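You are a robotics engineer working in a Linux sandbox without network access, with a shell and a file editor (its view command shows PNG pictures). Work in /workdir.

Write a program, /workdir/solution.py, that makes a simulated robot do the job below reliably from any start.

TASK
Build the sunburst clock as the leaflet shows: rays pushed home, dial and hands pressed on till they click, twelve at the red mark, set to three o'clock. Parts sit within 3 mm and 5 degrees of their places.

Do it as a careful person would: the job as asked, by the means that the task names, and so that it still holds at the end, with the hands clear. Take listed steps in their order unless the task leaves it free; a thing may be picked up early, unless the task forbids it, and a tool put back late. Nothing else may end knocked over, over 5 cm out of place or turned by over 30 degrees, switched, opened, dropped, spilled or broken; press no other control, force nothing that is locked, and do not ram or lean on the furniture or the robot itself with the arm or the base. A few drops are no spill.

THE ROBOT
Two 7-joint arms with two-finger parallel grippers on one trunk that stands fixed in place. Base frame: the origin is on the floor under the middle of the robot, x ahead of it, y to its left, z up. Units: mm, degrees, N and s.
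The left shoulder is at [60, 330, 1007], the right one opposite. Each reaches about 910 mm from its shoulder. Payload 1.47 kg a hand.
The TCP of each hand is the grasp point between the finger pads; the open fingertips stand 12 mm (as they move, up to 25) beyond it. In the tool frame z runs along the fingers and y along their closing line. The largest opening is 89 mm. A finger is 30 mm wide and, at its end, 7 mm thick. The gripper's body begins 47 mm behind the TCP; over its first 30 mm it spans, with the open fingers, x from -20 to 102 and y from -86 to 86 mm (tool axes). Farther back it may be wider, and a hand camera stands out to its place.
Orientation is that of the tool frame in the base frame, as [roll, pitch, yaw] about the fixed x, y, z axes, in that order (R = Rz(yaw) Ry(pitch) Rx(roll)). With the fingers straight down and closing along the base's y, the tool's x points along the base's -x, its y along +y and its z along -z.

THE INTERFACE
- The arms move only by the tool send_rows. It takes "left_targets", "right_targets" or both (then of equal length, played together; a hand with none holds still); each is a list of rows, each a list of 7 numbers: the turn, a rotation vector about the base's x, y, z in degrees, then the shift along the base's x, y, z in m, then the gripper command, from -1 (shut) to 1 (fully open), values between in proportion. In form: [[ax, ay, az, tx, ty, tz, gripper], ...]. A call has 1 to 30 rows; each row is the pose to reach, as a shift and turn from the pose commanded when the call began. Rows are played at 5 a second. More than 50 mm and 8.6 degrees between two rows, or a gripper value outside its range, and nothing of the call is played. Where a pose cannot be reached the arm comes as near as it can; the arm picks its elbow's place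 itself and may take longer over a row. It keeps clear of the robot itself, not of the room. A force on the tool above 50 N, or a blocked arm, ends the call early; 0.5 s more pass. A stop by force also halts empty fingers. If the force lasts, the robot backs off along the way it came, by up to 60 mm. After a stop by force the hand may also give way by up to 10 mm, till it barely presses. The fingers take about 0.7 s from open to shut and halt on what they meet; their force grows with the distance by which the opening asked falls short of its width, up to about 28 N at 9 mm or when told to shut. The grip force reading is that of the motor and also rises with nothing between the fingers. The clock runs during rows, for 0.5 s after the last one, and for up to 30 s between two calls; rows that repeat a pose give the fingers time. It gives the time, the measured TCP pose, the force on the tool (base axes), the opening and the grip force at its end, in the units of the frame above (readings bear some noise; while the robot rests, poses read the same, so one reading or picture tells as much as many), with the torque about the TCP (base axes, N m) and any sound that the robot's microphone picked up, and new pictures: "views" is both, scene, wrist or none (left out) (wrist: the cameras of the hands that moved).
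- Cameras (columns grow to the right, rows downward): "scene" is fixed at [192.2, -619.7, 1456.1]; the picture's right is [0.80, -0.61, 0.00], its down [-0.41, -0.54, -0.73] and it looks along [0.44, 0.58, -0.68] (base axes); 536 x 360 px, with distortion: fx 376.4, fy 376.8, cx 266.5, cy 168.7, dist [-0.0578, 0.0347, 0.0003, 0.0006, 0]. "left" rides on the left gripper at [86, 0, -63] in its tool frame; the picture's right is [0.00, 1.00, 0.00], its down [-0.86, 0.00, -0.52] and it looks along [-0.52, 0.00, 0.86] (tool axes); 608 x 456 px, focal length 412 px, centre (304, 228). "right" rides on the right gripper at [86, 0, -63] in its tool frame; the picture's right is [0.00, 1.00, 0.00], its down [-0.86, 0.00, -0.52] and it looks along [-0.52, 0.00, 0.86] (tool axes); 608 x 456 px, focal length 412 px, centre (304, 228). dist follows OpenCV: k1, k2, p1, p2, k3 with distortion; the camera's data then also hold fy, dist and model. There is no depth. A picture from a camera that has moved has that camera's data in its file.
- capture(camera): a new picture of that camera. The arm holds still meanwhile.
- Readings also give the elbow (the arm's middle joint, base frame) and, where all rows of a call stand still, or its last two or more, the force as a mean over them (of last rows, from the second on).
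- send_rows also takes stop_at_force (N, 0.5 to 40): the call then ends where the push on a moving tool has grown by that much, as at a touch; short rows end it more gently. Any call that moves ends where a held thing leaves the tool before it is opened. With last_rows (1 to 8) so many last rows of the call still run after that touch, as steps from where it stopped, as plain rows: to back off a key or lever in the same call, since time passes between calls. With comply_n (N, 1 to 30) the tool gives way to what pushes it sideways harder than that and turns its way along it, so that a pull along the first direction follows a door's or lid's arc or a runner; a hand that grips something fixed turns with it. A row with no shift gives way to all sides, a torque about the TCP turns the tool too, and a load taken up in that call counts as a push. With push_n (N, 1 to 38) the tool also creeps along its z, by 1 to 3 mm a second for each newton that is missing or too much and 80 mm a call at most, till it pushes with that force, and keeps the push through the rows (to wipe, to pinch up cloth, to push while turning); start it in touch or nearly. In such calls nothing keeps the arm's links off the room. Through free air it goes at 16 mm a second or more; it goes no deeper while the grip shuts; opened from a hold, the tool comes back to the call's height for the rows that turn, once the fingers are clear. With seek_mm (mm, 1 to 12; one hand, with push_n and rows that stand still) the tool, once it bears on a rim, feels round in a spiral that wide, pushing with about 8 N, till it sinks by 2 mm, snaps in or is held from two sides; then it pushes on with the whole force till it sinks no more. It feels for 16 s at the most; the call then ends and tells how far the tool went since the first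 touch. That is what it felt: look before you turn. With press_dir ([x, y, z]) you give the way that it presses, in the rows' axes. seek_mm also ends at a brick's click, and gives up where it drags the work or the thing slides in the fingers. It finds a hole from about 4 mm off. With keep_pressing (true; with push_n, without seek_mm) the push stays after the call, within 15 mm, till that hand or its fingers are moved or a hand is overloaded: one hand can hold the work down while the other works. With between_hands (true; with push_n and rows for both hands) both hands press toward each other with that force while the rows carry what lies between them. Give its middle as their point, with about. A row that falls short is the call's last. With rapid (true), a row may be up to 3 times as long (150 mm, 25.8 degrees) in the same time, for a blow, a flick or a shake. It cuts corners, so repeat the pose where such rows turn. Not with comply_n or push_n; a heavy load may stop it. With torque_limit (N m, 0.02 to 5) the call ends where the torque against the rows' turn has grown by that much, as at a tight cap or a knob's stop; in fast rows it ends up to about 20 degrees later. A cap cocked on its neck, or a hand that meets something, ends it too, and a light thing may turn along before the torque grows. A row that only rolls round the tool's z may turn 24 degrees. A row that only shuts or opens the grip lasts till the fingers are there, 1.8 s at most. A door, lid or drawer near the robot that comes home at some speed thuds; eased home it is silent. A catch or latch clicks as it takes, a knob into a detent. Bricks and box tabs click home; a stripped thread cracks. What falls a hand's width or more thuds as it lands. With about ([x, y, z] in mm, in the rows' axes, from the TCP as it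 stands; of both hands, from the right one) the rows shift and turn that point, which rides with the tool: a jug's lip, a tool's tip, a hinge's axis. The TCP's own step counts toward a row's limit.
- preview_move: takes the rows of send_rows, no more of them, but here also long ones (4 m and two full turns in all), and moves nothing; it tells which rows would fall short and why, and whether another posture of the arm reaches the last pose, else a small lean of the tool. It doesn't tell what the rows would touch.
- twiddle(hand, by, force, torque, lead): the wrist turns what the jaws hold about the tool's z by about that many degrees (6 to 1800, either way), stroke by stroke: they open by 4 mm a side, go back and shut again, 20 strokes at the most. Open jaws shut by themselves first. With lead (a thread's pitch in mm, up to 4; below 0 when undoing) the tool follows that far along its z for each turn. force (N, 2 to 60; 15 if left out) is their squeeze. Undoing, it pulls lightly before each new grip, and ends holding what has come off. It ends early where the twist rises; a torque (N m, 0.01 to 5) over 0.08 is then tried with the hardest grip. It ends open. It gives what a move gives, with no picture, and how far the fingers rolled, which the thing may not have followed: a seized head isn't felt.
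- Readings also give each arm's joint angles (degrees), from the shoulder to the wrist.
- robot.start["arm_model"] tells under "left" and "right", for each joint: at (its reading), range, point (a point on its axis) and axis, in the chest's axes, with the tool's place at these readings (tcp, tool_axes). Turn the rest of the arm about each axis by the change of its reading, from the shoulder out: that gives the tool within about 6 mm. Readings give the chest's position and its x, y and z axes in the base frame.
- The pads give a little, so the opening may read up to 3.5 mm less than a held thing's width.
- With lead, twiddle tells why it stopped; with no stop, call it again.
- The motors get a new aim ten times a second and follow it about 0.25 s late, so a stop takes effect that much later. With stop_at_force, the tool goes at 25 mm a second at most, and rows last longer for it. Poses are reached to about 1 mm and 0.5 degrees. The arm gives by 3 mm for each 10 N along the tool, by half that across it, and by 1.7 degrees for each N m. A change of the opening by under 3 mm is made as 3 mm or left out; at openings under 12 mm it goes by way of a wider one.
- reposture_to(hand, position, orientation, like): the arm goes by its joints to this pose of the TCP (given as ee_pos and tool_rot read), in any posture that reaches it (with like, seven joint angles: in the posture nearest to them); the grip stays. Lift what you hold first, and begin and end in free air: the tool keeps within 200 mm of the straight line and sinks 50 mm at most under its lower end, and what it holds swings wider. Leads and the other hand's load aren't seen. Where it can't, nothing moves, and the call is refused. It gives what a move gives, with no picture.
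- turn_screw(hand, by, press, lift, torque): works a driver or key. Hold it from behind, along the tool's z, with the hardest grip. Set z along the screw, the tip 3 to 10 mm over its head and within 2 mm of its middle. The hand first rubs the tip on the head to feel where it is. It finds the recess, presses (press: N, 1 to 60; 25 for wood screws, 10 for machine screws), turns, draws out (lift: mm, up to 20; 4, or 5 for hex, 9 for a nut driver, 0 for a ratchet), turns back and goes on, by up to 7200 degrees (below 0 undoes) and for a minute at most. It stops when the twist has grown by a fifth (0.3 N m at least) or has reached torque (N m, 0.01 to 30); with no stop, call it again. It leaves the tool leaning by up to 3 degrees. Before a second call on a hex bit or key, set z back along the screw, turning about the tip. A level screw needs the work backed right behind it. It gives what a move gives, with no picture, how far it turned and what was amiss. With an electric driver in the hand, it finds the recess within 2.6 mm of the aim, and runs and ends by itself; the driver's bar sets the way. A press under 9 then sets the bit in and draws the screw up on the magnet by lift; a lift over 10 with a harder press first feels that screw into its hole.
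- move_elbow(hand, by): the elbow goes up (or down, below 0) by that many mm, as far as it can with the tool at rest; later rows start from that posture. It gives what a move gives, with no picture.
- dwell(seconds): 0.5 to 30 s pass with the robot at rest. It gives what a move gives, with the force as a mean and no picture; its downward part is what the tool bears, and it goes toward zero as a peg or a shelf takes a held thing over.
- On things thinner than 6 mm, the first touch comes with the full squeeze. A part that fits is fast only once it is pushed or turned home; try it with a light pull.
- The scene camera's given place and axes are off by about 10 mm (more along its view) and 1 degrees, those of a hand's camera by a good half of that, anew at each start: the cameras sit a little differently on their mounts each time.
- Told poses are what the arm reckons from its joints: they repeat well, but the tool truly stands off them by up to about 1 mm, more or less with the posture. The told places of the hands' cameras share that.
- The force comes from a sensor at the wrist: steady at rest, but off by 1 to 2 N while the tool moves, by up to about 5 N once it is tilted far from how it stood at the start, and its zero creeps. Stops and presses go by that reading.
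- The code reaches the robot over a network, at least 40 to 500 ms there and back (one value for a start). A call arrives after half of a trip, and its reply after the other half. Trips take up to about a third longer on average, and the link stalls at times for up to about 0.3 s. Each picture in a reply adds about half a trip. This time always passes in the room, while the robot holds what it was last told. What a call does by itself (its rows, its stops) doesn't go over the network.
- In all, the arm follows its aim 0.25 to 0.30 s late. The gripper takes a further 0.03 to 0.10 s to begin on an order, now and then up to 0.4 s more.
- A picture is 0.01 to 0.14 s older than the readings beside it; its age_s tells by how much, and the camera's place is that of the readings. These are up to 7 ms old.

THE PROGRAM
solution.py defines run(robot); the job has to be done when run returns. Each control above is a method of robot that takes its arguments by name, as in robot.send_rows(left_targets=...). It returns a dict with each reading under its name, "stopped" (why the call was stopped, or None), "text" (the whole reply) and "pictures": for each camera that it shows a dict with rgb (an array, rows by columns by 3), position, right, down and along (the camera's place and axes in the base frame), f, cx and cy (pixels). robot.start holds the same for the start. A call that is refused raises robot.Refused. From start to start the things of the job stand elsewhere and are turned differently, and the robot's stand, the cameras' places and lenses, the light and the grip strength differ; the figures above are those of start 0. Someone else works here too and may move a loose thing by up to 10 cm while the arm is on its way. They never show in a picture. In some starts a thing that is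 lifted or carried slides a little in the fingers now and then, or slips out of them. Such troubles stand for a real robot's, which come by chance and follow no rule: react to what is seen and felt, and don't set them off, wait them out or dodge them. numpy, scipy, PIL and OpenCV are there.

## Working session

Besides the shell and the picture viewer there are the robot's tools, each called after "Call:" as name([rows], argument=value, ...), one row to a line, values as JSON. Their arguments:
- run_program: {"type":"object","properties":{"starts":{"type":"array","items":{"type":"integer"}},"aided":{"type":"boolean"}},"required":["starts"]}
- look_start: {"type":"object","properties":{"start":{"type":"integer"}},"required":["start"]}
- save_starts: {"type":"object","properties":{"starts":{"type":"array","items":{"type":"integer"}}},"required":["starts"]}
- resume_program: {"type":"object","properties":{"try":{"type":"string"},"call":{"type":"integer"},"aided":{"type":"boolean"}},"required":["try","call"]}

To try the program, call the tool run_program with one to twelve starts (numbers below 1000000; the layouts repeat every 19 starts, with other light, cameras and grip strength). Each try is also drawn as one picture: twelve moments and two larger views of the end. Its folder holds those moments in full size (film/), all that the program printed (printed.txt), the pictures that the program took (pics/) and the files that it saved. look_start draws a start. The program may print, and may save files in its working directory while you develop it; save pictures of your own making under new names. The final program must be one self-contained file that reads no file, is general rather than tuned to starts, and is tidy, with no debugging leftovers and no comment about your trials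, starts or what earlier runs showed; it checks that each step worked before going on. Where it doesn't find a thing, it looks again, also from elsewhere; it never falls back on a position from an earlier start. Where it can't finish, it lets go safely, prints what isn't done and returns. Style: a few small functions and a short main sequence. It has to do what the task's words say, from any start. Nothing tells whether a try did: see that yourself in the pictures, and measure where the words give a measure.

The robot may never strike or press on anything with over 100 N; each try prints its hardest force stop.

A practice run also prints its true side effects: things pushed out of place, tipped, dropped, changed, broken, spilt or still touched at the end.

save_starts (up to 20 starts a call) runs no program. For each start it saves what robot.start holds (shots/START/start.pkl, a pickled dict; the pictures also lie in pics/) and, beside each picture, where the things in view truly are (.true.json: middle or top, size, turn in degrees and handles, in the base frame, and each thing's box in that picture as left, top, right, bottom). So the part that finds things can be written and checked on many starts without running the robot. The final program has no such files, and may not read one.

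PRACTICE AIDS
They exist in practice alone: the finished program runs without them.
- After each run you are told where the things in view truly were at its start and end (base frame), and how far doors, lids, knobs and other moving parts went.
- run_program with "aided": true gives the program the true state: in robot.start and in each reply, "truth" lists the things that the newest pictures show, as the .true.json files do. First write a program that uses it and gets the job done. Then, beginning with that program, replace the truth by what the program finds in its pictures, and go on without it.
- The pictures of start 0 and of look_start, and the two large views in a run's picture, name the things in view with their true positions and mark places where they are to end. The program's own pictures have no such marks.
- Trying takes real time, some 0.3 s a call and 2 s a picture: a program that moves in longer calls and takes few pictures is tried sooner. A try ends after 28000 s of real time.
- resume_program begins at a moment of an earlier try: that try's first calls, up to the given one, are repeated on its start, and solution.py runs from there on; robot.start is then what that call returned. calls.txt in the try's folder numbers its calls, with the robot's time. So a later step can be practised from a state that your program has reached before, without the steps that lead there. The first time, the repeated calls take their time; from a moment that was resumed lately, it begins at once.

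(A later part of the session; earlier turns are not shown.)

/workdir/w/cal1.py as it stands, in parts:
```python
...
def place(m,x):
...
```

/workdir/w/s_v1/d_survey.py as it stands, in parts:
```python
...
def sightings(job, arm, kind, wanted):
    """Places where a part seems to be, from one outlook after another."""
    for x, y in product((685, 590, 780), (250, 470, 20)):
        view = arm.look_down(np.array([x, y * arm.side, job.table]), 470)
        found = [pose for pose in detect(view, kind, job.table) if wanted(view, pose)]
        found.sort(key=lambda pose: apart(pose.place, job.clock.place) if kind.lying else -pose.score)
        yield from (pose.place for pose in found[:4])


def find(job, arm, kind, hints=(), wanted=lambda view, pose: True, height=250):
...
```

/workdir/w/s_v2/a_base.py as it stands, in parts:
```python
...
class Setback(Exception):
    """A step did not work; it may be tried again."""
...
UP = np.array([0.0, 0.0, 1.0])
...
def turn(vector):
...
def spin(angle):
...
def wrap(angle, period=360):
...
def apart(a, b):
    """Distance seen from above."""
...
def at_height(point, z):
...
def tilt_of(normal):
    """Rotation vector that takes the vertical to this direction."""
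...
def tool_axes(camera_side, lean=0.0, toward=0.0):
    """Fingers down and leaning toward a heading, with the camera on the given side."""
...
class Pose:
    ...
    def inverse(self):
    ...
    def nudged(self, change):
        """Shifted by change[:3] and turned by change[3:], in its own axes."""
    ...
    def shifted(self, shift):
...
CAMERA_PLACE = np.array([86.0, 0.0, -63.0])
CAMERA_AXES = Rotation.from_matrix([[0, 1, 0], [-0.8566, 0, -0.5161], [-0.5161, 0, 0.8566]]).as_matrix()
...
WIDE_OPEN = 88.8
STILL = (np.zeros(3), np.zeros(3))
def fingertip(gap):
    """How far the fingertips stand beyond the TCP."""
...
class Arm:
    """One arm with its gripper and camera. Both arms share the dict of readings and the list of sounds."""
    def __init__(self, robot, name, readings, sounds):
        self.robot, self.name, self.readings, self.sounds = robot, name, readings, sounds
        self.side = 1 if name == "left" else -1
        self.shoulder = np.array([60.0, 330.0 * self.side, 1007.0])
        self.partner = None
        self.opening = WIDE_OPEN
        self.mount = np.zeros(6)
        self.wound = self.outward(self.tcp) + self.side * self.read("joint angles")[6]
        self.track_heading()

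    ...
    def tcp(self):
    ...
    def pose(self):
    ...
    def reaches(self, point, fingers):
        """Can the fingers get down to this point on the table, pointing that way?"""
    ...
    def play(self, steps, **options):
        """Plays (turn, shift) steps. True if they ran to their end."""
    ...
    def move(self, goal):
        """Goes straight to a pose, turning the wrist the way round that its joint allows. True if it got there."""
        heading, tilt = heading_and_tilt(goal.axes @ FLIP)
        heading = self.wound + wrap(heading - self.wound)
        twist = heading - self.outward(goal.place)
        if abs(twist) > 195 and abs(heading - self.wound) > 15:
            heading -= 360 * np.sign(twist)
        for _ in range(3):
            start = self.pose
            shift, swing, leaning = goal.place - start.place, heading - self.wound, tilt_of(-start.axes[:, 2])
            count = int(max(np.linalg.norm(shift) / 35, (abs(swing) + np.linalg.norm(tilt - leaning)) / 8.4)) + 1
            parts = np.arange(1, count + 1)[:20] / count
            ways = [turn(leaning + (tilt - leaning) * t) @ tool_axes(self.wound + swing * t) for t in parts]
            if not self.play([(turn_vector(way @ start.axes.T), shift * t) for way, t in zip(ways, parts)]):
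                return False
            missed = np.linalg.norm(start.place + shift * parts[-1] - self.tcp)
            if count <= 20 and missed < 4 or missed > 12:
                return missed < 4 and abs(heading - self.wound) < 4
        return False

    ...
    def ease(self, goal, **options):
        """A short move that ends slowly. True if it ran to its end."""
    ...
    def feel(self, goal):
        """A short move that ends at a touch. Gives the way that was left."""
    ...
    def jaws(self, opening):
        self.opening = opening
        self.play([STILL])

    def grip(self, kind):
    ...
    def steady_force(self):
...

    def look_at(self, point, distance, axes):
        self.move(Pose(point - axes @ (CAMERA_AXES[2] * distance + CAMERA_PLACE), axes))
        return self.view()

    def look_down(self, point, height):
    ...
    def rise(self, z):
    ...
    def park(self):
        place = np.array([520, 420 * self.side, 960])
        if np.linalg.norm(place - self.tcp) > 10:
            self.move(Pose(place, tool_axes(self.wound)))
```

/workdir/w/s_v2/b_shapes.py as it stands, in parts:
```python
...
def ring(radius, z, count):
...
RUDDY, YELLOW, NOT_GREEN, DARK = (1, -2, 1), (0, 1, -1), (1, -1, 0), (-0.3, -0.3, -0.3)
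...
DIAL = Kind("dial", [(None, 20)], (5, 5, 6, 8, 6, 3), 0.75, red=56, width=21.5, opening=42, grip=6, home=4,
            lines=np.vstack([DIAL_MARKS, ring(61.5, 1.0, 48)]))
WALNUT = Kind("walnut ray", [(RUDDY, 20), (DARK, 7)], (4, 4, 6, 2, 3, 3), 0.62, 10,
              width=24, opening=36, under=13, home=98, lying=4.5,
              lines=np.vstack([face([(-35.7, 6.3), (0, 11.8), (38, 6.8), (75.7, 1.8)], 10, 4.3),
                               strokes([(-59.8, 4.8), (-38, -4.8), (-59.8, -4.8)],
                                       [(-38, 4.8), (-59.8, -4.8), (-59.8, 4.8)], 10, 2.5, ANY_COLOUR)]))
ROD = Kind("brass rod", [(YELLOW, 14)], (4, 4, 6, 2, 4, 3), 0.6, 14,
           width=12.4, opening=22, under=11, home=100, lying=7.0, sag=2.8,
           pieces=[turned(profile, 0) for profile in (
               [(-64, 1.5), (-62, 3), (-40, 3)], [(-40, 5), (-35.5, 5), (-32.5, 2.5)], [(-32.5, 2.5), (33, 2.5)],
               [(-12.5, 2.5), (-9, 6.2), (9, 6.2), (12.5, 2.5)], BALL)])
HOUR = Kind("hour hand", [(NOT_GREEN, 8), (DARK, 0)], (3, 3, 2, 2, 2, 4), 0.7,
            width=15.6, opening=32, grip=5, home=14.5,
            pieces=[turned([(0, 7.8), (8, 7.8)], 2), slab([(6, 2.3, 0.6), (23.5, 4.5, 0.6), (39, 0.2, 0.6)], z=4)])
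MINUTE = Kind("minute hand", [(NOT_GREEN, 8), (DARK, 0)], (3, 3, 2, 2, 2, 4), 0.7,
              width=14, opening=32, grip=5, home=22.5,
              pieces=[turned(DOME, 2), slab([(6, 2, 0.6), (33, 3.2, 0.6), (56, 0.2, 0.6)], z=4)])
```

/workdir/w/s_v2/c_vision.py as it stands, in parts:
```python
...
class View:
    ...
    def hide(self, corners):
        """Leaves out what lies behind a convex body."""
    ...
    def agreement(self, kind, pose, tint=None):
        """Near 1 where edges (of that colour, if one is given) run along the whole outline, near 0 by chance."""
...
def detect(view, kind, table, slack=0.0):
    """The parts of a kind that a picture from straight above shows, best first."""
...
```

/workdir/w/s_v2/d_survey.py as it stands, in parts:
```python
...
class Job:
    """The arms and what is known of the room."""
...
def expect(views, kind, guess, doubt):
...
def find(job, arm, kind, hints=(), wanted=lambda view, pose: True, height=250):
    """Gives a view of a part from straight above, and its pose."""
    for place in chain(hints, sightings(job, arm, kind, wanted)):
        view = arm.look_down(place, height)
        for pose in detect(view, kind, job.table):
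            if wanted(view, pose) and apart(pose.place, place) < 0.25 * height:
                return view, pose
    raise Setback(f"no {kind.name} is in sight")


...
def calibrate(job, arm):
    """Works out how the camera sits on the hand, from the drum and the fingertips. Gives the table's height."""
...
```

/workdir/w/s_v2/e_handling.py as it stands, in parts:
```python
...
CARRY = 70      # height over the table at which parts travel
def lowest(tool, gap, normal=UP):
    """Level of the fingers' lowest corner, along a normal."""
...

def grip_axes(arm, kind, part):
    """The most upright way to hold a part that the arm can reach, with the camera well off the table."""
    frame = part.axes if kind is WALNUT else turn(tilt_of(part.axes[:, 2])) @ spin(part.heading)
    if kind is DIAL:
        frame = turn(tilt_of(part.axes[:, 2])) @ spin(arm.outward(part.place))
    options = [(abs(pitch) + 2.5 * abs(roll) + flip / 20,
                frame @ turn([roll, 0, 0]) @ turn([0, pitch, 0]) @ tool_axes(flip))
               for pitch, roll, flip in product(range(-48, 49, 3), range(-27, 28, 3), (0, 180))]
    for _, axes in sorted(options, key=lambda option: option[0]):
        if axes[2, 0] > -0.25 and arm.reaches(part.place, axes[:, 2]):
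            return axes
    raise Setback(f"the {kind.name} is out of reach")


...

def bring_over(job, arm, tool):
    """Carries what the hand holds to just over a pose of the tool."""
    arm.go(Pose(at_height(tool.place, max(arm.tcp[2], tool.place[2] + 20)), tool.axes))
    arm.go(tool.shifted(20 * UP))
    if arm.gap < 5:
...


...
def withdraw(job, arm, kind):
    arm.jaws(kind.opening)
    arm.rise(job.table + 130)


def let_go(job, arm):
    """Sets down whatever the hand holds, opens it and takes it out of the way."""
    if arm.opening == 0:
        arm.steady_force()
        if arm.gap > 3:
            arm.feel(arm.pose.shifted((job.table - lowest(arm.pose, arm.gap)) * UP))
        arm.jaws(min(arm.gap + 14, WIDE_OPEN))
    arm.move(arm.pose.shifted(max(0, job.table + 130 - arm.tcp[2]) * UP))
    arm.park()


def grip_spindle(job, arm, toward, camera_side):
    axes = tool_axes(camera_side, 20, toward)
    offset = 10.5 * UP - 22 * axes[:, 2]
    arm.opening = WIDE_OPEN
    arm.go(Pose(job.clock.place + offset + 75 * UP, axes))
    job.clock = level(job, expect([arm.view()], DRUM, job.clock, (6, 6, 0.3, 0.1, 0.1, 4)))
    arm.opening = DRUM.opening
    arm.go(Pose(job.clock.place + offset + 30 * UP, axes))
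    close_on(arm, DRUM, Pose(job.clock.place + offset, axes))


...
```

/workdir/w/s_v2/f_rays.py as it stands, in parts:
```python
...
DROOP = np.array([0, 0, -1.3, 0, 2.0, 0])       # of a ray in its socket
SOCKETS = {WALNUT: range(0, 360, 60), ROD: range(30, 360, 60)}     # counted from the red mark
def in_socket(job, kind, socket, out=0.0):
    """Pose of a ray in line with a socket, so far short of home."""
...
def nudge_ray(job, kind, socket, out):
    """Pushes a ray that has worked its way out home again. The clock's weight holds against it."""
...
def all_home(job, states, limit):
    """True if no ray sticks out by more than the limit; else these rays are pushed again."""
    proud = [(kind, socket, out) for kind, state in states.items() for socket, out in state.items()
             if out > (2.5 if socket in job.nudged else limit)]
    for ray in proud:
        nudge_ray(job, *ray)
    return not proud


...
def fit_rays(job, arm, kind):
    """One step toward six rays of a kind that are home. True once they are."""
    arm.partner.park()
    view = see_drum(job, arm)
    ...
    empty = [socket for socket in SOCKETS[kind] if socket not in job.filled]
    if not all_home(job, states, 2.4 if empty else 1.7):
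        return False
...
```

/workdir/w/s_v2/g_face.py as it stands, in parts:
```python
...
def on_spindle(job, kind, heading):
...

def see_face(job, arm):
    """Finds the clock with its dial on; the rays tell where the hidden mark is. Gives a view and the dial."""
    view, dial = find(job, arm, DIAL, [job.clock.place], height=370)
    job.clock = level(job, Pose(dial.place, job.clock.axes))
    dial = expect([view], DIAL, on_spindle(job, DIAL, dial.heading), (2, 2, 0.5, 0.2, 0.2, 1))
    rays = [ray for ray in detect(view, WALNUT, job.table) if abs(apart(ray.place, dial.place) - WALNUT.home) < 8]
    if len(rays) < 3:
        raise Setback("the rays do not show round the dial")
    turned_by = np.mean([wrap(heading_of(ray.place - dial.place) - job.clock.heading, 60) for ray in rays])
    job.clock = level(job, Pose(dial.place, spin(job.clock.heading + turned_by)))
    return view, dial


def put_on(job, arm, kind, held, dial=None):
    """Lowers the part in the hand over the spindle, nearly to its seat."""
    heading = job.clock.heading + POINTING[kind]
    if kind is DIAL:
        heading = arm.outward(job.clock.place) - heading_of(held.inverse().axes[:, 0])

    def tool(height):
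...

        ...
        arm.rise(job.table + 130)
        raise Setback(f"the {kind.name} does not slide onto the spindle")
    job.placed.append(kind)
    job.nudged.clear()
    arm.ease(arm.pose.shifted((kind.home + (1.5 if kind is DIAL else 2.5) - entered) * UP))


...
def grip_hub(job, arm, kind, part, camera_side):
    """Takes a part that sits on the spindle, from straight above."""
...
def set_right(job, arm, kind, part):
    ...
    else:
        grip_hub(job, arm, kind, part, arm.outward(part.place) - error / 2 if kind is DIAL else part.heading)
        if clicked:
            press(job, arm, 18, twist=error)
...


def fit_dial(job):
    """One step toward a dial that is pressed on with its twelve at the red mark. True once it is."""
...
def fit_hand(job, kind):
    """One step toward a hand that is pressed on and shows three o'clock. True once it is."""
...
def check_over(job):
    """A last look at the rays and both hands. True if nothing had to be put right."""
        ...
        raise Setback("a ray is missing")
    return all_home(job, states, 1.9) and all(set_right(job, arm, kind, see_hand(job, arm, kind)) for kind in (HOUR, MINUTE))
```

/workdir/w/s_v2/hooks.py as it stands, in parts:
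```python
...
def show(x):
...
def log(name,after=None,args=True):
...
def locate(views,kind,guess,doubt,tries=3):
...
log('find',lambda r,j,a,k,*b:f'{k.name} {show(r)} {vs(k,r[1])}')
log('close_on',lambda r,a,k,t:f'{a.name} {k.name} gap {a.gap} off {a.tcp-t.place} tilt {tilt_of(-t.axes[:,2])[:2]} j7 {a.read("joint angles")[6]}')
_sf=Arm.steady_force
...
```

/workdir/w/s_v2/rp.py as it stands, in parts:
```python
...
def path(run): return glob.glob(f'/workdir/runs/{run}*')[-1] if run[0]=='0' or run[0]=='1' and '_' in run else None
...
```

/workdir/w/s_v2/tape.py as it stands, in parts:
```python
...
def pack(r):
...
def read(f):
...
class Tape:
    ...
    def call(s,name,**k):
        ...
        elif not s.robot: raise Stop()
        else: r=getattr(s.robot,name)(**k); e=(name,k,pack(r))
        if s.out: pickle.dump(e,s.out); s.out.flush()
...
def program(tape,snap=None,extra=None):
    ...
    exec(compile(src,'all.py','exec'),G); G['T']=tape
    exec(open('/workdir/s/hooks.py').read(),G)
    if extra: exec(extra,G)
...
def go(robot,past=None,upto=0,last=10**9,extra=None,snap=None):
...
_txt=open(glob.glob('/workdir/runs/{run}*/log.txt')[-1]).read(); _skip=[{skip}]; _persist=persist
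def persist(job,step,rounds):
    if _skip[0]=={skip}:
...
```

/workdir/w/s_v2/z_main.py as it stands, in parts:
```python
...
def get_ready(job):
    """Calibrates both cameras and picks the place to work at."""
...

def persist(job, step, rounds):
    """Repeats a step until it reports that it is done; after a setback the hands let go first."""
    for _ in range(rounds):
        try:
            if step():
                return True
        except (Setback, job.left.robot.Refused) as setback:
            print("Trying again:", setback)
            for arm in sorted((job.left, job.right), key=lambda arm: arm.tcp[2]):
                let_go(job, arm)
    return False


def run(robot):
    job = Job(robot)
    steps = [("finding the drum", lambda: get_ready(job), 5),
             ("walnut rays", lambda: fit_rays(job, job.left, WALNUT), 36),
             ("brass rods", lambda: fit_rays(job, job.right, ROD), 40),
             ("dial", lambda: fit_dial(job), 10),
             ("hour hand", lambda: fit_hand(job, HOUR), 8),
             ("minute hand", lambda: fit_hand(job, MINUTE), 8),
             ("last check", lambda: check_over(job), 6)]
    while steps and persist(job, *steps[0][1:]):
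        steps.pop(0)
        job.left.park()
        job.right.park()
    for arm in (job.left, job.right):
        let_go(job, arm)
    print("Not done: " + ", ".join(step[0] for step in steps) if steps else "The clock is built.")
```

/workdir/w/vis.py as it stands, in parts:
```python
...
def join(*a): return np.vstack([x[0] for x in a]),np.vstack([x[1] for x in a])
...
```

View /workdir/w/a.png

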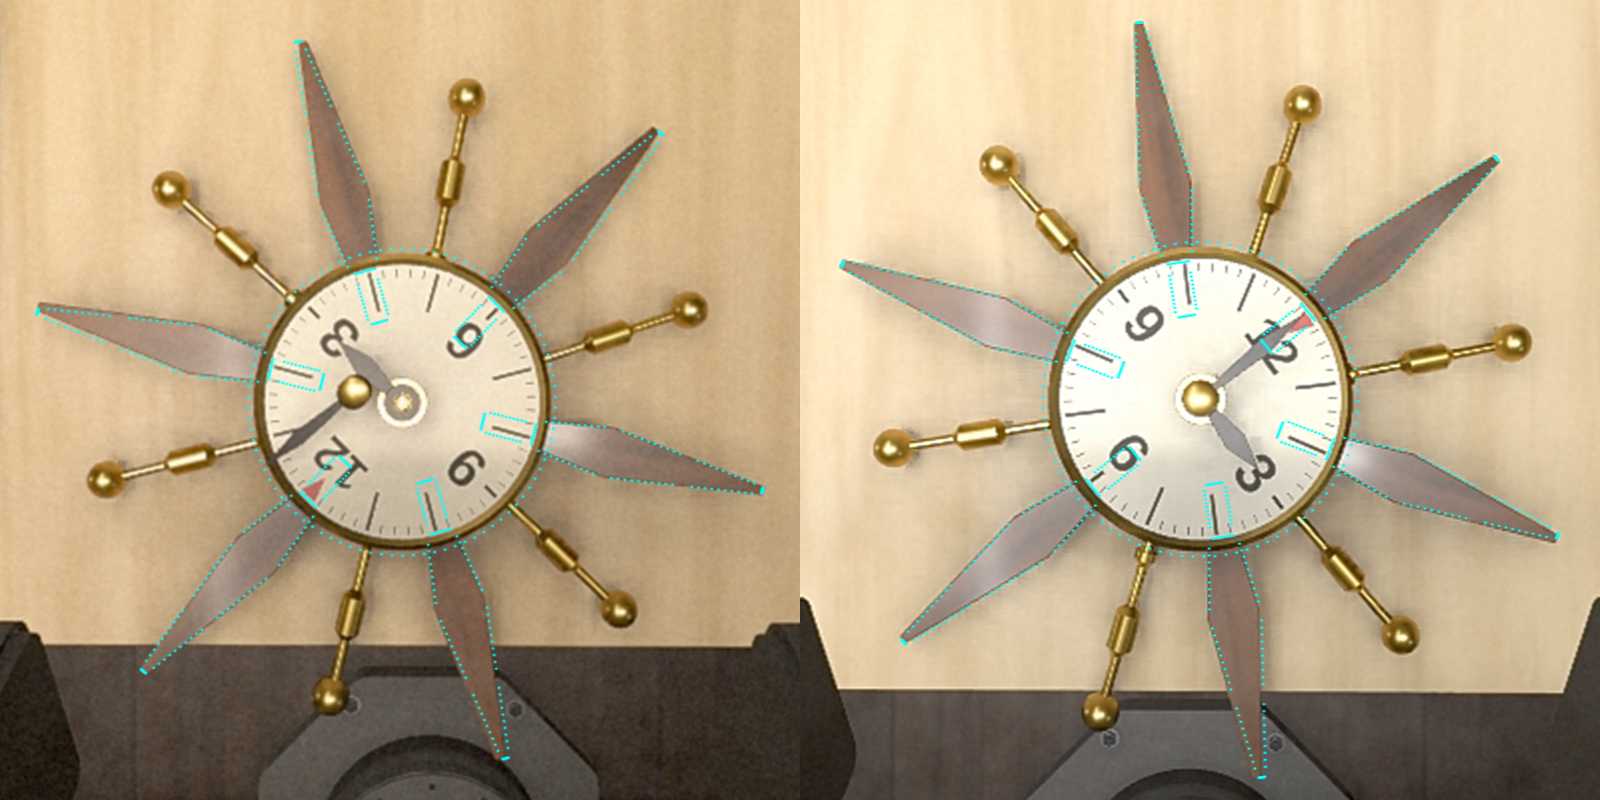

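```bash
cd /workdir/s; python - <<'E'
import re
def sub(f,a,b,n=1):
    s=open(f).read(); assert s.count(a)>=1,(f,a); open(f,'w').write(s.replace(a,b) if n==0 else s.replace(a,b,n))
# base
sub('a_base.py','''        self.opening = WIDE_OPEN
        self.mount''','''        self.opening = WIDE_OPEN
        self.source = None      # pose in which it took what it carries
        self.mount''')
sub('a_base.py','abs(twist) > 195 and','abs(twist) > 182 and')
sub('a_base.py','''        self.opening = opening
        self.play([STILL])''','''        self.opening, self.source = opening, None
        self.play([STILL])''')
sub('a_base.py','''    def look_at(self, point, distance, axes):
        self.move(Pose(point - axes @ (CAMERA_AXES[2] * distance + CAMERA_PLACE), axes))
        return self.view()
''','''    def straighten(self):
        """Brings the elbow back over the arm's line, before the shoulder's joints drift to their ends."""
        joints, outward = self.read("joint angles"), self.outward(self.tcp)
        if max(abs(joints[[0, 2]])) > 70 and self.tcp[2] > 850:
            like = [-self.side * outward, 20, 0, joints[3], 0, 50, self.side * (self.wound - outward)]
            with suppress(self.robot.Refused):
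                self.readings.update(self.robot.reposture_to(
                    hand=self.name, position=self.tcp.tolist(), orientation=self.read("tool_rot").tolist(),
                    like=[float(angle) for angle in like]))

    def look_at(self, point, distance, axes):
        self.move(Pose(point - axes @ (CAMERA_AXES[2] * distance + CAMERA_PLACE), axes))
        self.straighten()
        return self.view()
''')
sub('a_base.py','''        place = np.array([520, 420 * self.side, 960])
        if np.linalg.norm(place - self.tcp) > 10:
            self.move(Pose(place, tool_axes(self.wound)))
''','''        place = np.array([590, 450 * self.side, 950])
        if np.linalg.norm(place - self.tcp) > 10:
            self.move(Pose(place, tool_axes(np.clip(self.wound, -120, 120))))
            self.straighten()
''')
sub('b_shapes.py','width=12.4, opening=22','width=12.4, opening=20')
sub('b_shapes.py','[(NOT_GREEN, 8), (DARK, 0)]','[(NOT_GREEN, 8), (DARK, 0), (DARK, 29)]',0)
# find
sub('d_survey.py','''        for pose in detect(view, kind, job.table):
            if wanted(view, pose) and apart(pose.place, place) < 0.25 * height:
                return view, pose
''','''        found = [pose for pose in detect(view, kind, job.table)
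                 if wanted(view, pose) and apart(pose.place, place) < 0.25 * height]
        if found:
            return view, min(found, key=lambda pose: apart(pose.place, place) if kind.lying else -pose.score)
''')
# handling
s=open('e_handling.py').read()
a=s.index('def grip_axes'); b=s.index('def bring_over')
s=s[:a]+'''def across_flats(dial, heading):
    """The heading nearest to the given one at which the jaws meet two flats of the dial's eight-sided knob."""
    return heading + wrap(dial.heading + 22.5 - heading, 45)


def grip_axes(arm, kind, part):
    """The most upright way to hold a part that the arm can reach, with the camera well off the table."""
    outward = arm.outward(part.place)
    heading = across_flats(part, outward) if kind is DIAL else part.heading
    frame = part.axes if kind is WALNUT else turn(tilt_of(part.axes[:, 2])) @ spin(heading)
    options = [(abs(pitch) + 2.5 * abs(roll) + flip / 20 + max(abs(wrap(heading + flip - outward)) - 145, 0),
                frame @ turn([roll, 0, 0]) @ turn([0, pitch, 0]) @ tool_axes(flip))
               for pitch, roll, flip in product(range(-48, 49, 3), range(-27, 28, 3), (0, 180))]
    for _, axes in sorted(options, key=lambda option: option[0]):
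        if axes[2, 0] > -0.25 and arm.reaches(part.place, axes[:, 2]):
            return axes
    raise Setback(f"the {kind.name} is out of reach")


def grip_pose(job, kind, part, axes):
    """Where the tool grips a part: between the fingertips, toward their low corner if they lean."""
    normal = UP if kind.lying else part.axes[:, 2]
    floor = max(job.table, part.place[2] - kind.under) if kind.lying else normal @ part.place
    corner = -10 * np.clip(normal @ axes[:, 0] / 0.42, -1, 1)
    tool = Pose(part([0, 0, kind.grip]) - axes @ [corner, 0, fingertip(kind.width) - 4.5], axes)
    deepest = min(lowest(tool, gap, normal) for gap in (kind.width, kind.opening))
    clearance = 0.4 if kind is ROD else 1.2
    return tool.shifted(max(0, floor + clearance - deepest) * normal)


def close_on(arm, kind, *tools):
    """Comes down round a part, in the first of these poses that is not blocked, and grips it."""
    arm.opening = kind.opening
    for tool in tools:
        if tool is not tools[0]:
            arm.ease(arm.pose.nudged([0, 0, -10, 0, 0, 0]))
            arm.go(tool.nudged([0, 0, -22, 0, 0, 0]))
        if arm.feel(tool) < (2.6 if len(tools) > 1 else 6):
            if arm.readings["stopped"] and kind is not ROD:
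                arm.ease(arm.pose.shifted(0.7 * UP))
            return arm.grip(kind)
    raise Setback(f"the fingers met something on the way to the {kind.name}")


def pick_up(job, arm, kind, view, part):
    """Takes a second, closer look at a part, grips and lifts it. Gives its pose in the tool's frame."""
    arm.opening = WIDE_OPEN if kind is DIAL else kind.opening
    for doubt in ((8, 8, 8, *np.array(kind.doubt[3:]) + [1, 5, 0]), (3, 3, 3, 3, 3, 2)):
        tool = grip_pose(job, kind, part, grip_axes(arm, kind, part))
        arm.go(tool.nudged([0, 0, -45, 0, 0, 0]))
        part, before = expect([view, arm.view()], kind, part, doubt), part
        if np.linalg.norm(part.place - before.place) < 12:
            break
    part.place[2] = max(part.place[2], job.table + kind.lying)
    axes = grip_axes(arm, kind, part)
    rolls = (0, 13, -13) if kind is ROD else (0,)       # a rod may lie close by a ledge
    close_on(arm, kind, *(grip_pose(job, kind, part, axes @ turn([roll, 0, 0])) for roll in rolls))
    arm.source = arm.pose
    held = arm.pose.inverse() @ part
    held.place[1] = 0
    arm.go(arm.pose.shifted(max(20, job.table + CARRY - part.place[2]) * UP))
    return held


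'''+s[b:]
a=s.index('def let_go'); b=s.index('def grip_spindle')
s=s[:a]+'''def let_go(job, arm):
    """Puts back or sets down whatever the hand holds, opens it and takes it out of the way."""
    def lift():
        arm.move(arm.pose.shifted(max(0, job.table + 130 - arm.tcp[2]) * UP))

    if arm.opening == 0:
        arm.steady_force()
        if arm.gap > 3:
            if arm.source:
                lift()
                arm.move(Pose(at_height(arm.source.place, arm.tcp[2]), arm.source.axes))
                arm.move(arm.source.shifted(20 * UP))
            arm.feel(arm.pose.shifted((job.table - lowest(arm.pose, arm.gap)) * UP))
        arm.jaws(min(arm.gap + 14, WIDE_OPEN))
    lift()
    arm.park()


'''+s[b:]
open('e_handling.py','w').write(s)
# rays
sub('f_rays.py','''    """True if no ray sticks out by more than the limit; else these rays are pushed again."""
    proud = [(kind, socket, out) for kind, state in states.items() for socket, out in state.items()
             if out > (2.5 if socket in job.nudged else limit)]
    for ray in proud:
        nudge_ray(job, *ray)
    return not proud
''','''    """True if no ray sticks out by more than the limit; else the worst is pushed again."""
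    proud = [(kind, socket, out) for kind, state in states.items() for socket, out in state.items()
             if out > (max(limit, 2.3) if socket in job.nudged else limit)]
    if proud:
        nudge_ray(job, *max(proud, key=lambda ray: ray[2]))
    return not proud
''')
sub('f_rays.py','2.4 if empty else 1.7','3.5 if empty else 1.3')
# face
s=open('g_face.py').read()
a=s.index('def see_face'); b=s.index('def put_on')
s=s[:a]+'''def see_face(job, arm):
    """Finds the clock with its dial on; the rays tell where the hidden mark is. Gives a view and the dial."""
    def showing(angle):
        rays = [in_socket(job, WALNUT, socket + angle).nudged(DROOP) for socket in SOCKETS[WALNUT]]
        return np.mean([view.agreement(WALNUT, ray) for ray in rays])

    view, dial = find(job, arm, DIAL, [job.clock.place], height=370)
    job.clock.place[:2] = dial.place[:2]
    dial = expect([view], DIAL, on_spindle(job, DIAL, dial.heading), (2, 2, 0.5, 0.2, 0.2, 1))
    job.clock.place[:2] = dial.place[:2]
    view.hide(job.clock(ring(68, 6, 32)[:, :3]))
    turned_by = max(np.arange(-30, 30, 0.5), key=showing)
    if showing(turned_by) < 0.35:
        raise Setback("the rays do not show round the dial")
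    job.clock.axes = spin(job.clock.heading + turned_by)
    return view, dial


'''+s[b:]
open('g_face.py','w').write(s)
sub('g_face.py','''    job.placed.append(kind)
''','''    job.placed.append(kind)
    arm.source = None
''')
sub('g_face.py','''        arm.rise(job.table + 130)
        raise Setback(f"the {kind.name} does not slide''','''        raise Setback(f"the {kind.name} does not slide''')
sub('g_face.py','''        grip_hub(job, arm, kind, part, arm.outward(part.place) - error / 2 if kind is DIAL else part.heading)
''','''        midway = arm.outward(part.place) - error / 2
        grip_hub(job, arm, kind, part, across_flats(part, midway) if kind is DIAL else midway + wrap(part.heading - midway, 180))
''')
sub('g_face.py','all_home(job, states, 1.9)','all_home(job, states, 2.0)')
s=open('z_main.py').read()
a=s.index('def persist')
s=s[:a]+'''def persist(job, step, rounds):
    """Repeats a step until it reports that it is done; after a setback the hands let go first."""
    setbacks = 0
    for _ in range(rounds):
        try:
            if step():
                return True
        except (Setback, job.left.robot.Refused) as setback:
            print("Trying again:", setback)
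            for arm in sorted((job.left, job.right), key=lambda arm: arm.tcp[2]):
                let_go(job, arm)
            setbacks += 1
            if setbacks == 10:
                break
    return False


def run(robot):
    job = Job(robot)
    steps = [("finding the drum", lambda: get_ready(job), 5),
             ("walnut rays", lambda: fit_rays(job, job.left, WALNUT), 40),
             ("brass rods", lambda: fit_rays(job, job.right, ROD), 50),
             ("dial", lambda: fit_dial(job), 12),
             ("hour hand", lambda: fit_hand(job, HOUR), 10),
             ("minute hand", lambda: fit_hand(job, MINUTE), 10),
             ("last check", lambda: check_over(job), 8)]
    while steps and persist(job, *steps[0][1:]):
        steps.pop(0)
        job.left.park()
        job.right.park()
    for arm in (job.left, job.right):
        let_go(job, arm)
    print("Not done: " + ", ".join(step[0] for step in steps) if steps else "The clock is built.")
'''
open('z_main.py','w').write(s)
sub('hooks.py','''log('close_on',lambda r,a,k,t:f'{a.name} {k.name} gap {a.gap} off {a.tcp-t.place} tilt {tilt_of(-t.axes[:,2])[:2]} j7 {a.read("joint angles")[6]}')''',
'''log('close_on',lambda r,a,k,*t:f'{a.name} {k.name} gap {a.gap} off {a.tcp-min(t,key=lambda t:np.linalg.norm(t.axes-a.pose.axes)).place} tilt {tilt_of(-a.pose.axes[:,2])[:2]} j {a.read("joint angles").round().astype(int)}')
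_st=Arm.straighten
def st(s):
    n,j,p=T.n,s.read('joint angles'),s.tcp; _st(s)
    if T.n>n: print('   ',T.n,'reposture',s.name,p,j.round().astype(int),'>',s.read('joint angles').round().astype(int),s.tcp-p)
Arm.straighten=st''')
sub('tape.py',"else: r=getattr(s.robot,name)(**k); e=(name,k,pack(r))",'''else:
            try: r=getattr(s.robot,name)(**k)
            except s.Refused as x: print('   ',s.n,'REFUSED',name,x); s.n-=1; raise
            e=(name,k,pack(r))''')
E
cat > x_rods.txt <<'E'
def run(robot):
    job=Job(robot); arm=job.right; job.left.park()
    job.table=calibrate(job,arm); job.left.mount=np.zeros(6)
    L=job.left
    for i in range(5):
        try:
            view,rod=find(job,arm,ROD,wanted=lambda v,p:p.place[2]<job.table+17.5 and p.place[1]<-100 and not any(apart(p.place,q)<25 for q in DONE))
        except Setback as e: print('none'); break
        DONE.append(rod.place)
        try:
            held=pick_up(job,arm,ROD,view,rod); print('held',show(held))
            goal=Pose([job.clock.place[0]-60+30*i,job.clock.place[1]+150,job.table+7],spin(0)@turn([0,-2.8,0]))
            tool=goal@held.inverse(); bring_over(job,arm,Pose(tool.place+60*UP,tool_axes(-75)))
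            v=arm.view(); print('carried gap',arm.gap,show(v.tool.inverse()@locate([v],ROD,v.tool@held,(3,3,3,1,9,3))))
            let_go(job,arm)
        except Setback as e: print('Trying again:',e); let_go(job,arm)
        if len(DONE)>=N: break
    arm.park()
    for p,tw in (((600,50),178),((600,-110),-178)):
        L.look_down(np.array([650,400,738.]),220); L.go(Pose([690,400,830],tool_axes(0))); p=np.array([*p,830.])
        print('twist',tw,L.move(Pose(p,tool_axes(L.outward(p)+tw))),L.read('joint angles'),L.move(Pose(p-20*UP,tool_axes(L.outward(p)+tw))),L.read('joint angles')); L.rise(880)
DONE=[]; N=4
E
mv x_rods.txt rods_test.txt; cat > ../solution.py <<'E'
import sys
sys.path.insert(0,'/workdir/s')
import tape
def run(robot):
    src=open('/workdir/s/rods_test.txt').read().replace("DONE=[]; N=4","DONE=[]")
    t=robot.start.get('truth') or []
    n=len([x for x in t if x['name']=='brass rod' and x['centre'][2]<748])
    tape.go(robot,extra=src+f"N={max(n,1)}\n")
E
```

```text
(no output)
```

Call:
run_program(starts=[11,17,15,10,14,8], aided=true)

```text
start 11: the program ran to its end; ended at 107 s after 64 calls; force stops 0; side effects: sun ray on the floor; picture: runs/026_start11/film.png
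truly, at the start (base frame, mm): clock drum middle [722.0, -54.0, 756.0], turned 77.0 degrees; walnut ray middle [559.0, 173.0, 752.0], turned -95.0 degrees; brass rod middle [523.0, -370.0, 746.0], turned 68.0 degrees; walnut ray middle [605.0, 169.0, 752.0], turned -95.0 degrees; brass rod middle [649.0, -342.0, 737.0], turned -179.0 degrees; walnut ray middle [651.0, 165.0, 752.0], turned -95.0 degrees; brass rod middle [610.0, -424.0, 750.0], turned -90.0 degrees; walnut ray middle [697.0, 161.0, 752.0], turned -95.0 degrees; brass rod middle [645.0, -424.0, 750.0], turned -90.0 degrees; walnut ray middle [743.0, 157.0, 752.0], turned -95.0 degrees; brass rod middle [588.0, -524.0, 737.0], turned -172.0 degrees; walnut ray middle [789.0, 153.0, 752.0], turned -95.0 degrees; brass rod middle [738.0, -386.0, 745.0], turned 6.0 degrees; clock dial middle [864.0, -507.0, 746.0], turned 35.0 degrees; short hour hand middle [629.0, 271.0, 742.0], turned -5.0 degrees; long minute hand middle [747.0, 261.0, 743.0], turned -95.0 degrees
truly, at the end (base frame, mm): clock drum middle [722.0, -54.0, 756.0], turned 77.0 degrees; walnut ray middle [559.0, 173.0, 752.0], turned -95.0 degrees; brass rod middle [474.0, 28.0, 7.0], turned -94.0 degrees; walnut ray middle [605.0, 169.0, 752.0], turned -95.0 degrees; brass rod middle [658.0, -12.0, 752.0], turned 107.0 degrees; walnut ray middle [651.0, 165.0, 752.0], turned -95.0 degrees; brass rod middle [612.0, -429.0, 750.0], turned -89.0 degrees; walnut ray middle [697.0, 161.0, 752.0], turned -95.0 degrees; brass rod middle [647.0, -431.0, 750.0], turned -89.0 degrees; walnut ray middle [743.0, 157.0, 752.0], turned -95.0 degrees; brass rod middle [588.0, -524.0, 737.0], turned -172.0 degrees; walnut ray middle [789.0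, 153.0, 752.0], turned -95.0 degrees; brass rod middle [739.0, -387.0, 745.0], turned 9.0 degrees; clock dial middle [865.0, -508.0, 746.0], turned 35.0 degrees; short hour hand middle [629.0, 271.0, 742.0], turned -5.0 degrees; long minute hand middle [747.0, 261.0, 743.0], turned -95.0 degrees
Trying again: the right hand did not get where it was sent
Traceback (most recent call last):
calls 64 cpu 13

start 17: the program ran to its end; ended at 123 s after 65 calls; force stops 0; side effects: none; picture: runs/026_start17/film.png
truly, at the start (base frame, mm): clock drum middle [611.0, 32.0, 756.0], turned 102.0 degrees; walnut ray middle [563.0, 310.0, 752.0], turned -96.0 degrees; brass rod middle [540.0, -324.0, 750.0], turned -90.0 degrees; walnut ray middle [608.0, 305.0, 752.0], turned -96.0 degrees; brass rod middle [575.0, -324.0, 750.0], turned -90.0 degrees; walnut ray middle [654.0, 301.0, 752.0], turned -96.0 degrees; brass rod middle [809.0, -269.0, 746.0], turned 45.0 degrees; walnut ray middle [700.0, 296.0, 752.0], turned -96.0 degrees; brass rod middle [645.0, -324.0, 750.0], turned -90.0 degrees; walnut ray middle [746.0, 291.0, 752.0], turned -96.0 degrees; brass rod middle [503.0, -354.0, 737.0], turned -91.0 degrees; walnut ray middle [791.0, 286.0, 752.0], turned -96.0 degrees; brass rod middle [715.0, -324.0, 750.0], turned -90.0 degrees; clock dial middle [834.0, -411.0, 747.0], turned -172.0 degrees; short hour hand middle [634.0, 407.0, 742.0], turned -6.0 degrees; long minute hand middle [752.0, 395.0, 743.0], turned -96.0 degrees
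truly, at the end (base frame, mm): clock drum middle [611.0, 32.0, 756.0], turned 102.0 degrees; walnut ray middle [563.0, 310.0, 752.0], turned -96.0 degrees; brass rod middle [540.0, -324.0, 750.0], turned -90.0 degrees; walnut ray middle [608.0, 305.0, 752.0], turned -96.0 degrees; brass rod middle [575.0, -324.0, 750.0], turned -90.0 degrees; walnut ray middle [654.0, 301.0, 752.0], turned -96.0 degrees; brass rod middle [810.0, -269.0, 746.0], turned 45.0 degrees; walnut ray middle [700.0, 296.0, 752.0], turned -96.0 degrees; brass rod middle [593.0, 130.0, 749.0], turned -77.0 degrees; walnut ray middle [746.0, 291.0, 752.0], turned -96.0 degrees; brass rod middle [503.0, -354.0, 737.0], turned -91.0 degrees; walnut ray middle [791.0, 286.0, 752.0], turned -96.0 degrees; brass rod middle [715.0, -324.0, 750.0], turned -90.0 degrees; clock dial middle [834.0, -411.0, 747.0], turned -172.0 degrees; short hour hand middle [634.0, 407.0, 742.0], turned -6.0 degrees; long minute hand middle [752.0, 395.0, 743.0], turned -96.0 degrees
Trying again: the right hand did not get where it was sent
calls 65 cpu 7

start 15: the program ran to its end; ended at 139 s after 68 calls; force stops 0; side effects: none; picture: runs/026_start15/film.png
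truly, at the start (base frame, mm): clock drum middle [727.0, -103.0, 756.0], turned 112.0 degrees; walnut ray middle [559.0, 173.0, 752.0], turned -94.0 degrees; brass rod middle [505.0, -405.0, 741.0], turned 110.0 degrees; walnut ray middle [605.0, 170.0, 752.0], turned -94.0 degrees; brass rod middle [572.0, -391.0, 750.0], turned -93.0 degrees; walnut ray middle [650.0, 167.0, 752.0], turned -94.0 degrees; brass rod middle [607.0, -393.0, 750.0], turned -93.0 degrees; walnut ray middle [696.0, 164.0, 752.0], turned -94.0 degrees; brass rod middle [602.0, -474.0, 745.0], turned 174.0 degrees; walnut ray middle [742.0, 161.0, 752.0], turned -94.0 degrees; brass rod middle [677.0, -397.0, 750.0], turned -93.0 degrees; walnut ray middle [788.0, 158.0, 752.0], turned -94.0 degrees; brass rod middle [712.0, -399.0, 750.0], turned -93.0 degrees; clock dial middle [821.0, -419.0, 755.0], turned 94.0 degrees; short hour hand middle [626.0, 273.0, 742.0], turned -4.0 degrees; long minute hand middle [744.0, 265.0, 743.0], turned -94.0 degrees
truly, at the end (base frame, mm): clock drum middle [727.0, -103.0, 756.0], turned 112.0 degrees; walnut ray middle [559.0, 173.0, 752.0], turned -94.0 degrees; brass rod middle [505.0, -405.0, 741.0], turned 110.0 degrees; walnut ray middle [605.0, 170.0, 752.0], turned -94.0 degrees; brass rod middle [572.0, -391.0, 750.0], turned -93.0 degrees; walnut ray middle [650.0, 167.0, 752.0], turned -94.0 degrees; brass rod middle [607.0, -393.0, 750.0], turned -93.0 degrees; walnut ray middle [696.0, 164.0, 752.0], turned -94.0 degrees; brass rod middle [601.0, -474.0, 745.0], turned 174.0 degrees; walnut ray middle [742.0, 161.0, 752.0], turned -94.0 degrees; brass rod middle [677.0, -398.0, 750.0], turned -93.0 degrees; walnut ray middle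 [788.0, 158.0, 752.0], turned -94.0 degrees; brass rod middle [712.0, -400.0, 750.0], turned -93.0 degrees; clock dial middle [821.0, -419.0, 755.0], turned 94.0 degrees; short hour hand middle [626.0, 273.0, 742.0], turned -4.0 degrees; long minute hand middle [744.0, 265.0, 743.0], turned -94.0 degrees
Trying again: the right hand did not get where it was sent
calls 68 cpu 8

start 10: the program ran to its end; ended at 128 s after 65 calls; force stops 0; side effects: none; picture: runs/026_start10/film.png
truly, at the start (base frame, mm): clock drum middle [624.0, -48.0, 756.0], turned -153.0 degrees; walnut ray middle [569.0, 304.0, 752.0], turned -88.0 degrees; brass rod middle [486.0, -339.0, 737.0], turned -94.0 degrees; walnut ray middle [615.0, 305.0, 752.0], turned -88.0 degrees; brass rod middle [564.0, -316.0, 750.0], turned -84.0 degrees; walnut ray middle [661.0, 307.0, 752.0], turned -88.0 degrees; brass rod middle [599.0, -312.0, 750.0], turned -84.0 degrees; walnut ray middle [707.0, 309.0, 752.0], turned -88.0 degrees; brass rod middle [633.0, -309.0, 750.0], turned -84.0 degrees; walnut ray middle [753.0, 310.0, 752.0], turned -88.0 degrees; brass rod middle [668.0, -305.0, 750.0], turned -84.0 degrees; walnut ray middle [799.0, 312.0, 752.0], turned -88.0 degrees; brass rod middle [734.0, -185.0, 737.0], turned -1.0 degrees; clock dial middle [845.0, -324.0, 752.0], turned 157.0 degrees; short hour hand middle [626.0, 410.0, 742.0], turned 2.0 degrees; long minute hand middle [745.0, 414.0, 743.0], turned -88.0 degrees
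truly, at the end (base frame, mm): clock drum middle [624.0, -48.0, 756.0], turned -153.0 degrees; walnut ray middle [569.0, 304.0, 752.0], turned -88.0 degrees; brass rod middle [486.0, -339.0, 737.0], turned -94.0 degrees; walnut ray middle [615.0, 305.0, 752.0], turned -88.0 degrees; brass rod middle [564.0, -316.0, 750.0], turned -84.0 degrees; walnut ray middle [661.0, 307.0, 752.0], turned -88.0 degrees; brass rod middle [598.0, -312.0, 750.0], turned -84.0 degrees; walnut ray middle [707.0, 309.0, 752.0], turned -88.0 degrees; brass rod middle [633.0, -309.0, 750.0], turned -84.0 degrees; walnut ray middle [753.0, 310.0, 752.0], turned -88.0 degrees; brass rod middle [668.0, -307.0, 750.0], turned -84.0 degrees; walnut ray middle [799.0, 312.0, 752.0], turned -88.0 degrees; brass rod middle [734.0, -187.0, 737.0], turned -1.0 degrees; clock dial middle [845.0, -324.0, 752.0], turned 157.0 degrees; short hour hand middle [626.0, 410.0, 742.0], turned 2.0 degrees; long minute hand middle [745.0, 414.0, 743.0], turned -88.0 degrees
calls 65 cpu 7

start 14: the program ran to its end; ended at 128 s after 69 calls; force stops 0; side effects: none; picture: runs/026_start14/film.png
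truly, at the start (base frame, mm): clock drum middle [621.0, -141.0, 756.0], turned 61.0 degrees; walnut ray middle [565.0, 234.0, 752.0], turned -90.0 degrees; brass rod middle [540.0, -374.0, 750.0], turned -90.0 degrees; walnut ray middle [611.0, 234.0, 752.0], turned -90.0 degrees; brass rod middle [505.0, -365.0, 737.0], turned -89.0 degrees; walnut ray middle [657.0, 234.0, 752.0], turned -90.0 degrees; brass rod middle [610.0, -374.0, 750.0], turned -90.0 degrees; walnut ray middle [703.0, 234.0, 752.0], turned -90.0 degrees; brass rod middle [645.0, -374.0, 750.0], turned -90.0 degrees; walnut ray middle [749.0, 234.0, 752.0], turned -90.0 degrees; brass rod middle [680.0, -374.0, 750.0], turned -90.0 degrees; walnut ray middle [795.0, 234.0, 752.0], turned -90.0 degrees; brass rod middle [608.0, -286.0, 737.0], turned 176.0 degrees; clock dial middle [808.0, -401.0, 755.0], turned 54.0 degrees; short hour hand middle [626.0, 338.0, 742.0], turned 0.0 degrees; long minute hand middle [745.0, 338.0, 743.0], turned -90.0 degrees
truly, at the end (base frame, mm): clock drum middle [621.0, -141.0, 756.0], turned 61.0 degrees; walnut ray middle [565.0, 234.0, 752.0], turned -90.0 degrees; brass rod middle [540.0, -374.0, 750.0], turned -90.0 degrees; walnut ray middle [611.0, 234.0, 752.0], turned -90.0 degrees; brass rod middle [505.0, -365.0, 737.0], turned -89.0 degrees; walnut ray middle [657.0, 234.0, 752.0], turned -90.0 degrees; brass rod middle [610.0, -374.0, 750.0], turned -90.0 degrees; walnut ray middle [703.0, 234.0, 752.0], turned -90.0 degrees; brass rod middle [645.0, -373.0, 750.0], turned -90.0 degrees; walnut ray middle [749.0, 234.0, 752.0], turned -90.0 degrees; brass rod middle [680.0, -374.0, 750.0], turned -90.0 degrees; walnut ray middle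 [795.0, 234.0, 752.0], turned -90.0 degrees; brass rod middle [626.0, -289.0, 737.0], turned 177.0 degrees; clock dial middle [807.0, -401.0, 755.0], turned 54.0 degrees; short hour hand middle [626.0, 338.0, 742.0], turned 0.0 degrees; long minute hand middle [745.0, 338.0, 743.0], turned -90.0 degrees
Trying again: the right hand did not get where it was sent
calls 69 cpu 8

start 8: the program ran to its end; ended at 178 s after 83 calls; force stops 0; side effects: none; picture: runs/026_start8/film.png
truly, at the start (base frame, mm): clock drum middle [617.0, 5.0, 756.0], turned 51.0 degrees; walnut ray middle [570.0, 320.0, 752.0], turned -92.0 degrees; brass rod middle [540.0, -270.0, 750.0], turned -91.0 degrees; walnut ray middle [616.0, 319.0, 752.0], turned -92.0 degrees; brass rod middle [575.0, -271.0, 750.0], turned -91.0 degrees; walnut ray middle [662.0, 317.0, 752.0], turned -92.0 degrees; brass rod middle [629.0, -367.0, 743.0], turned 77.0 degrees; walnut ray middle [708.0, 316.0, 752.0], turned -92.0 degrees; brass rod middle [672.0, -148.0, 737.0], turned -177.0 degrees; walnut ray middle [754.0, 314.0, 752.0], turned -92.0 degrees; brass rod middle [865.0, -168.0, 737.0], turned -24.0 degrees; walnut ray middle [800.0, 312.0, 752.0], turned -92.0 degrees; brass rod middle [715.0, -274.0, 750.0], turned -91.0 degrees; clock dial middle [830.0, -347.0, 749.0], turned -144.0 degrees; short hour hand middle [634.0, 422.0, 742.0], turned -2.0 degrees; long minute hand middle [753.0, 418.0, 743.0], turned -92.0 degrees
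truly, at the end (base frame, mm): clock drum middle [617.0, 5.0, 756.0], turned 51.0 degrees; walnut ray middle [570.0, 320.0, 752.0], turned -92.0 degrees; brass rod middle [539.0, -269.0, 750.0], turned -91.0 degrees; walnut ray middle [616.0, 319.0, 752.0], turned -92.0 degrees; brass rod middle [575.0, -271.0, 750.0], turned -92.0 degrees; walnut ray middle [662.0, 317.0, 752.0], turned -92.0 degrees; brass rod middle [629.0, -367.0, 743.0], turned 77.0 degrees; walnut ray middle [708.0, 316.0, 752.0], turned -92.0 degrees; brass rod middle [673.0, -148.0, 737.0], turned -177.0 degrees; walnut ray middle [754.0, 314.0, 752.0], turned -92.0 degrees; brass rod middle [865.0, -168.0, 737.0], turned -24.0 degrees; walnut ray middle [800.0, 312.0, 752.0], turned -92.0 degrees; brass rod middle [715.0, -274.0, 750.0], turned -91.0 degrees; clock dial middle [829.0, -347.0, 749.0], turned -144.0 degrees; short hour hand middle [634.0, 422.0, 742.0], turned -2.0 degrees; long minute hand middle [753.0, 418.0, 743.0], turned -92.0 degrees
Trying again: the right hand did not get where it was sent
calls 83 cpu 8
```

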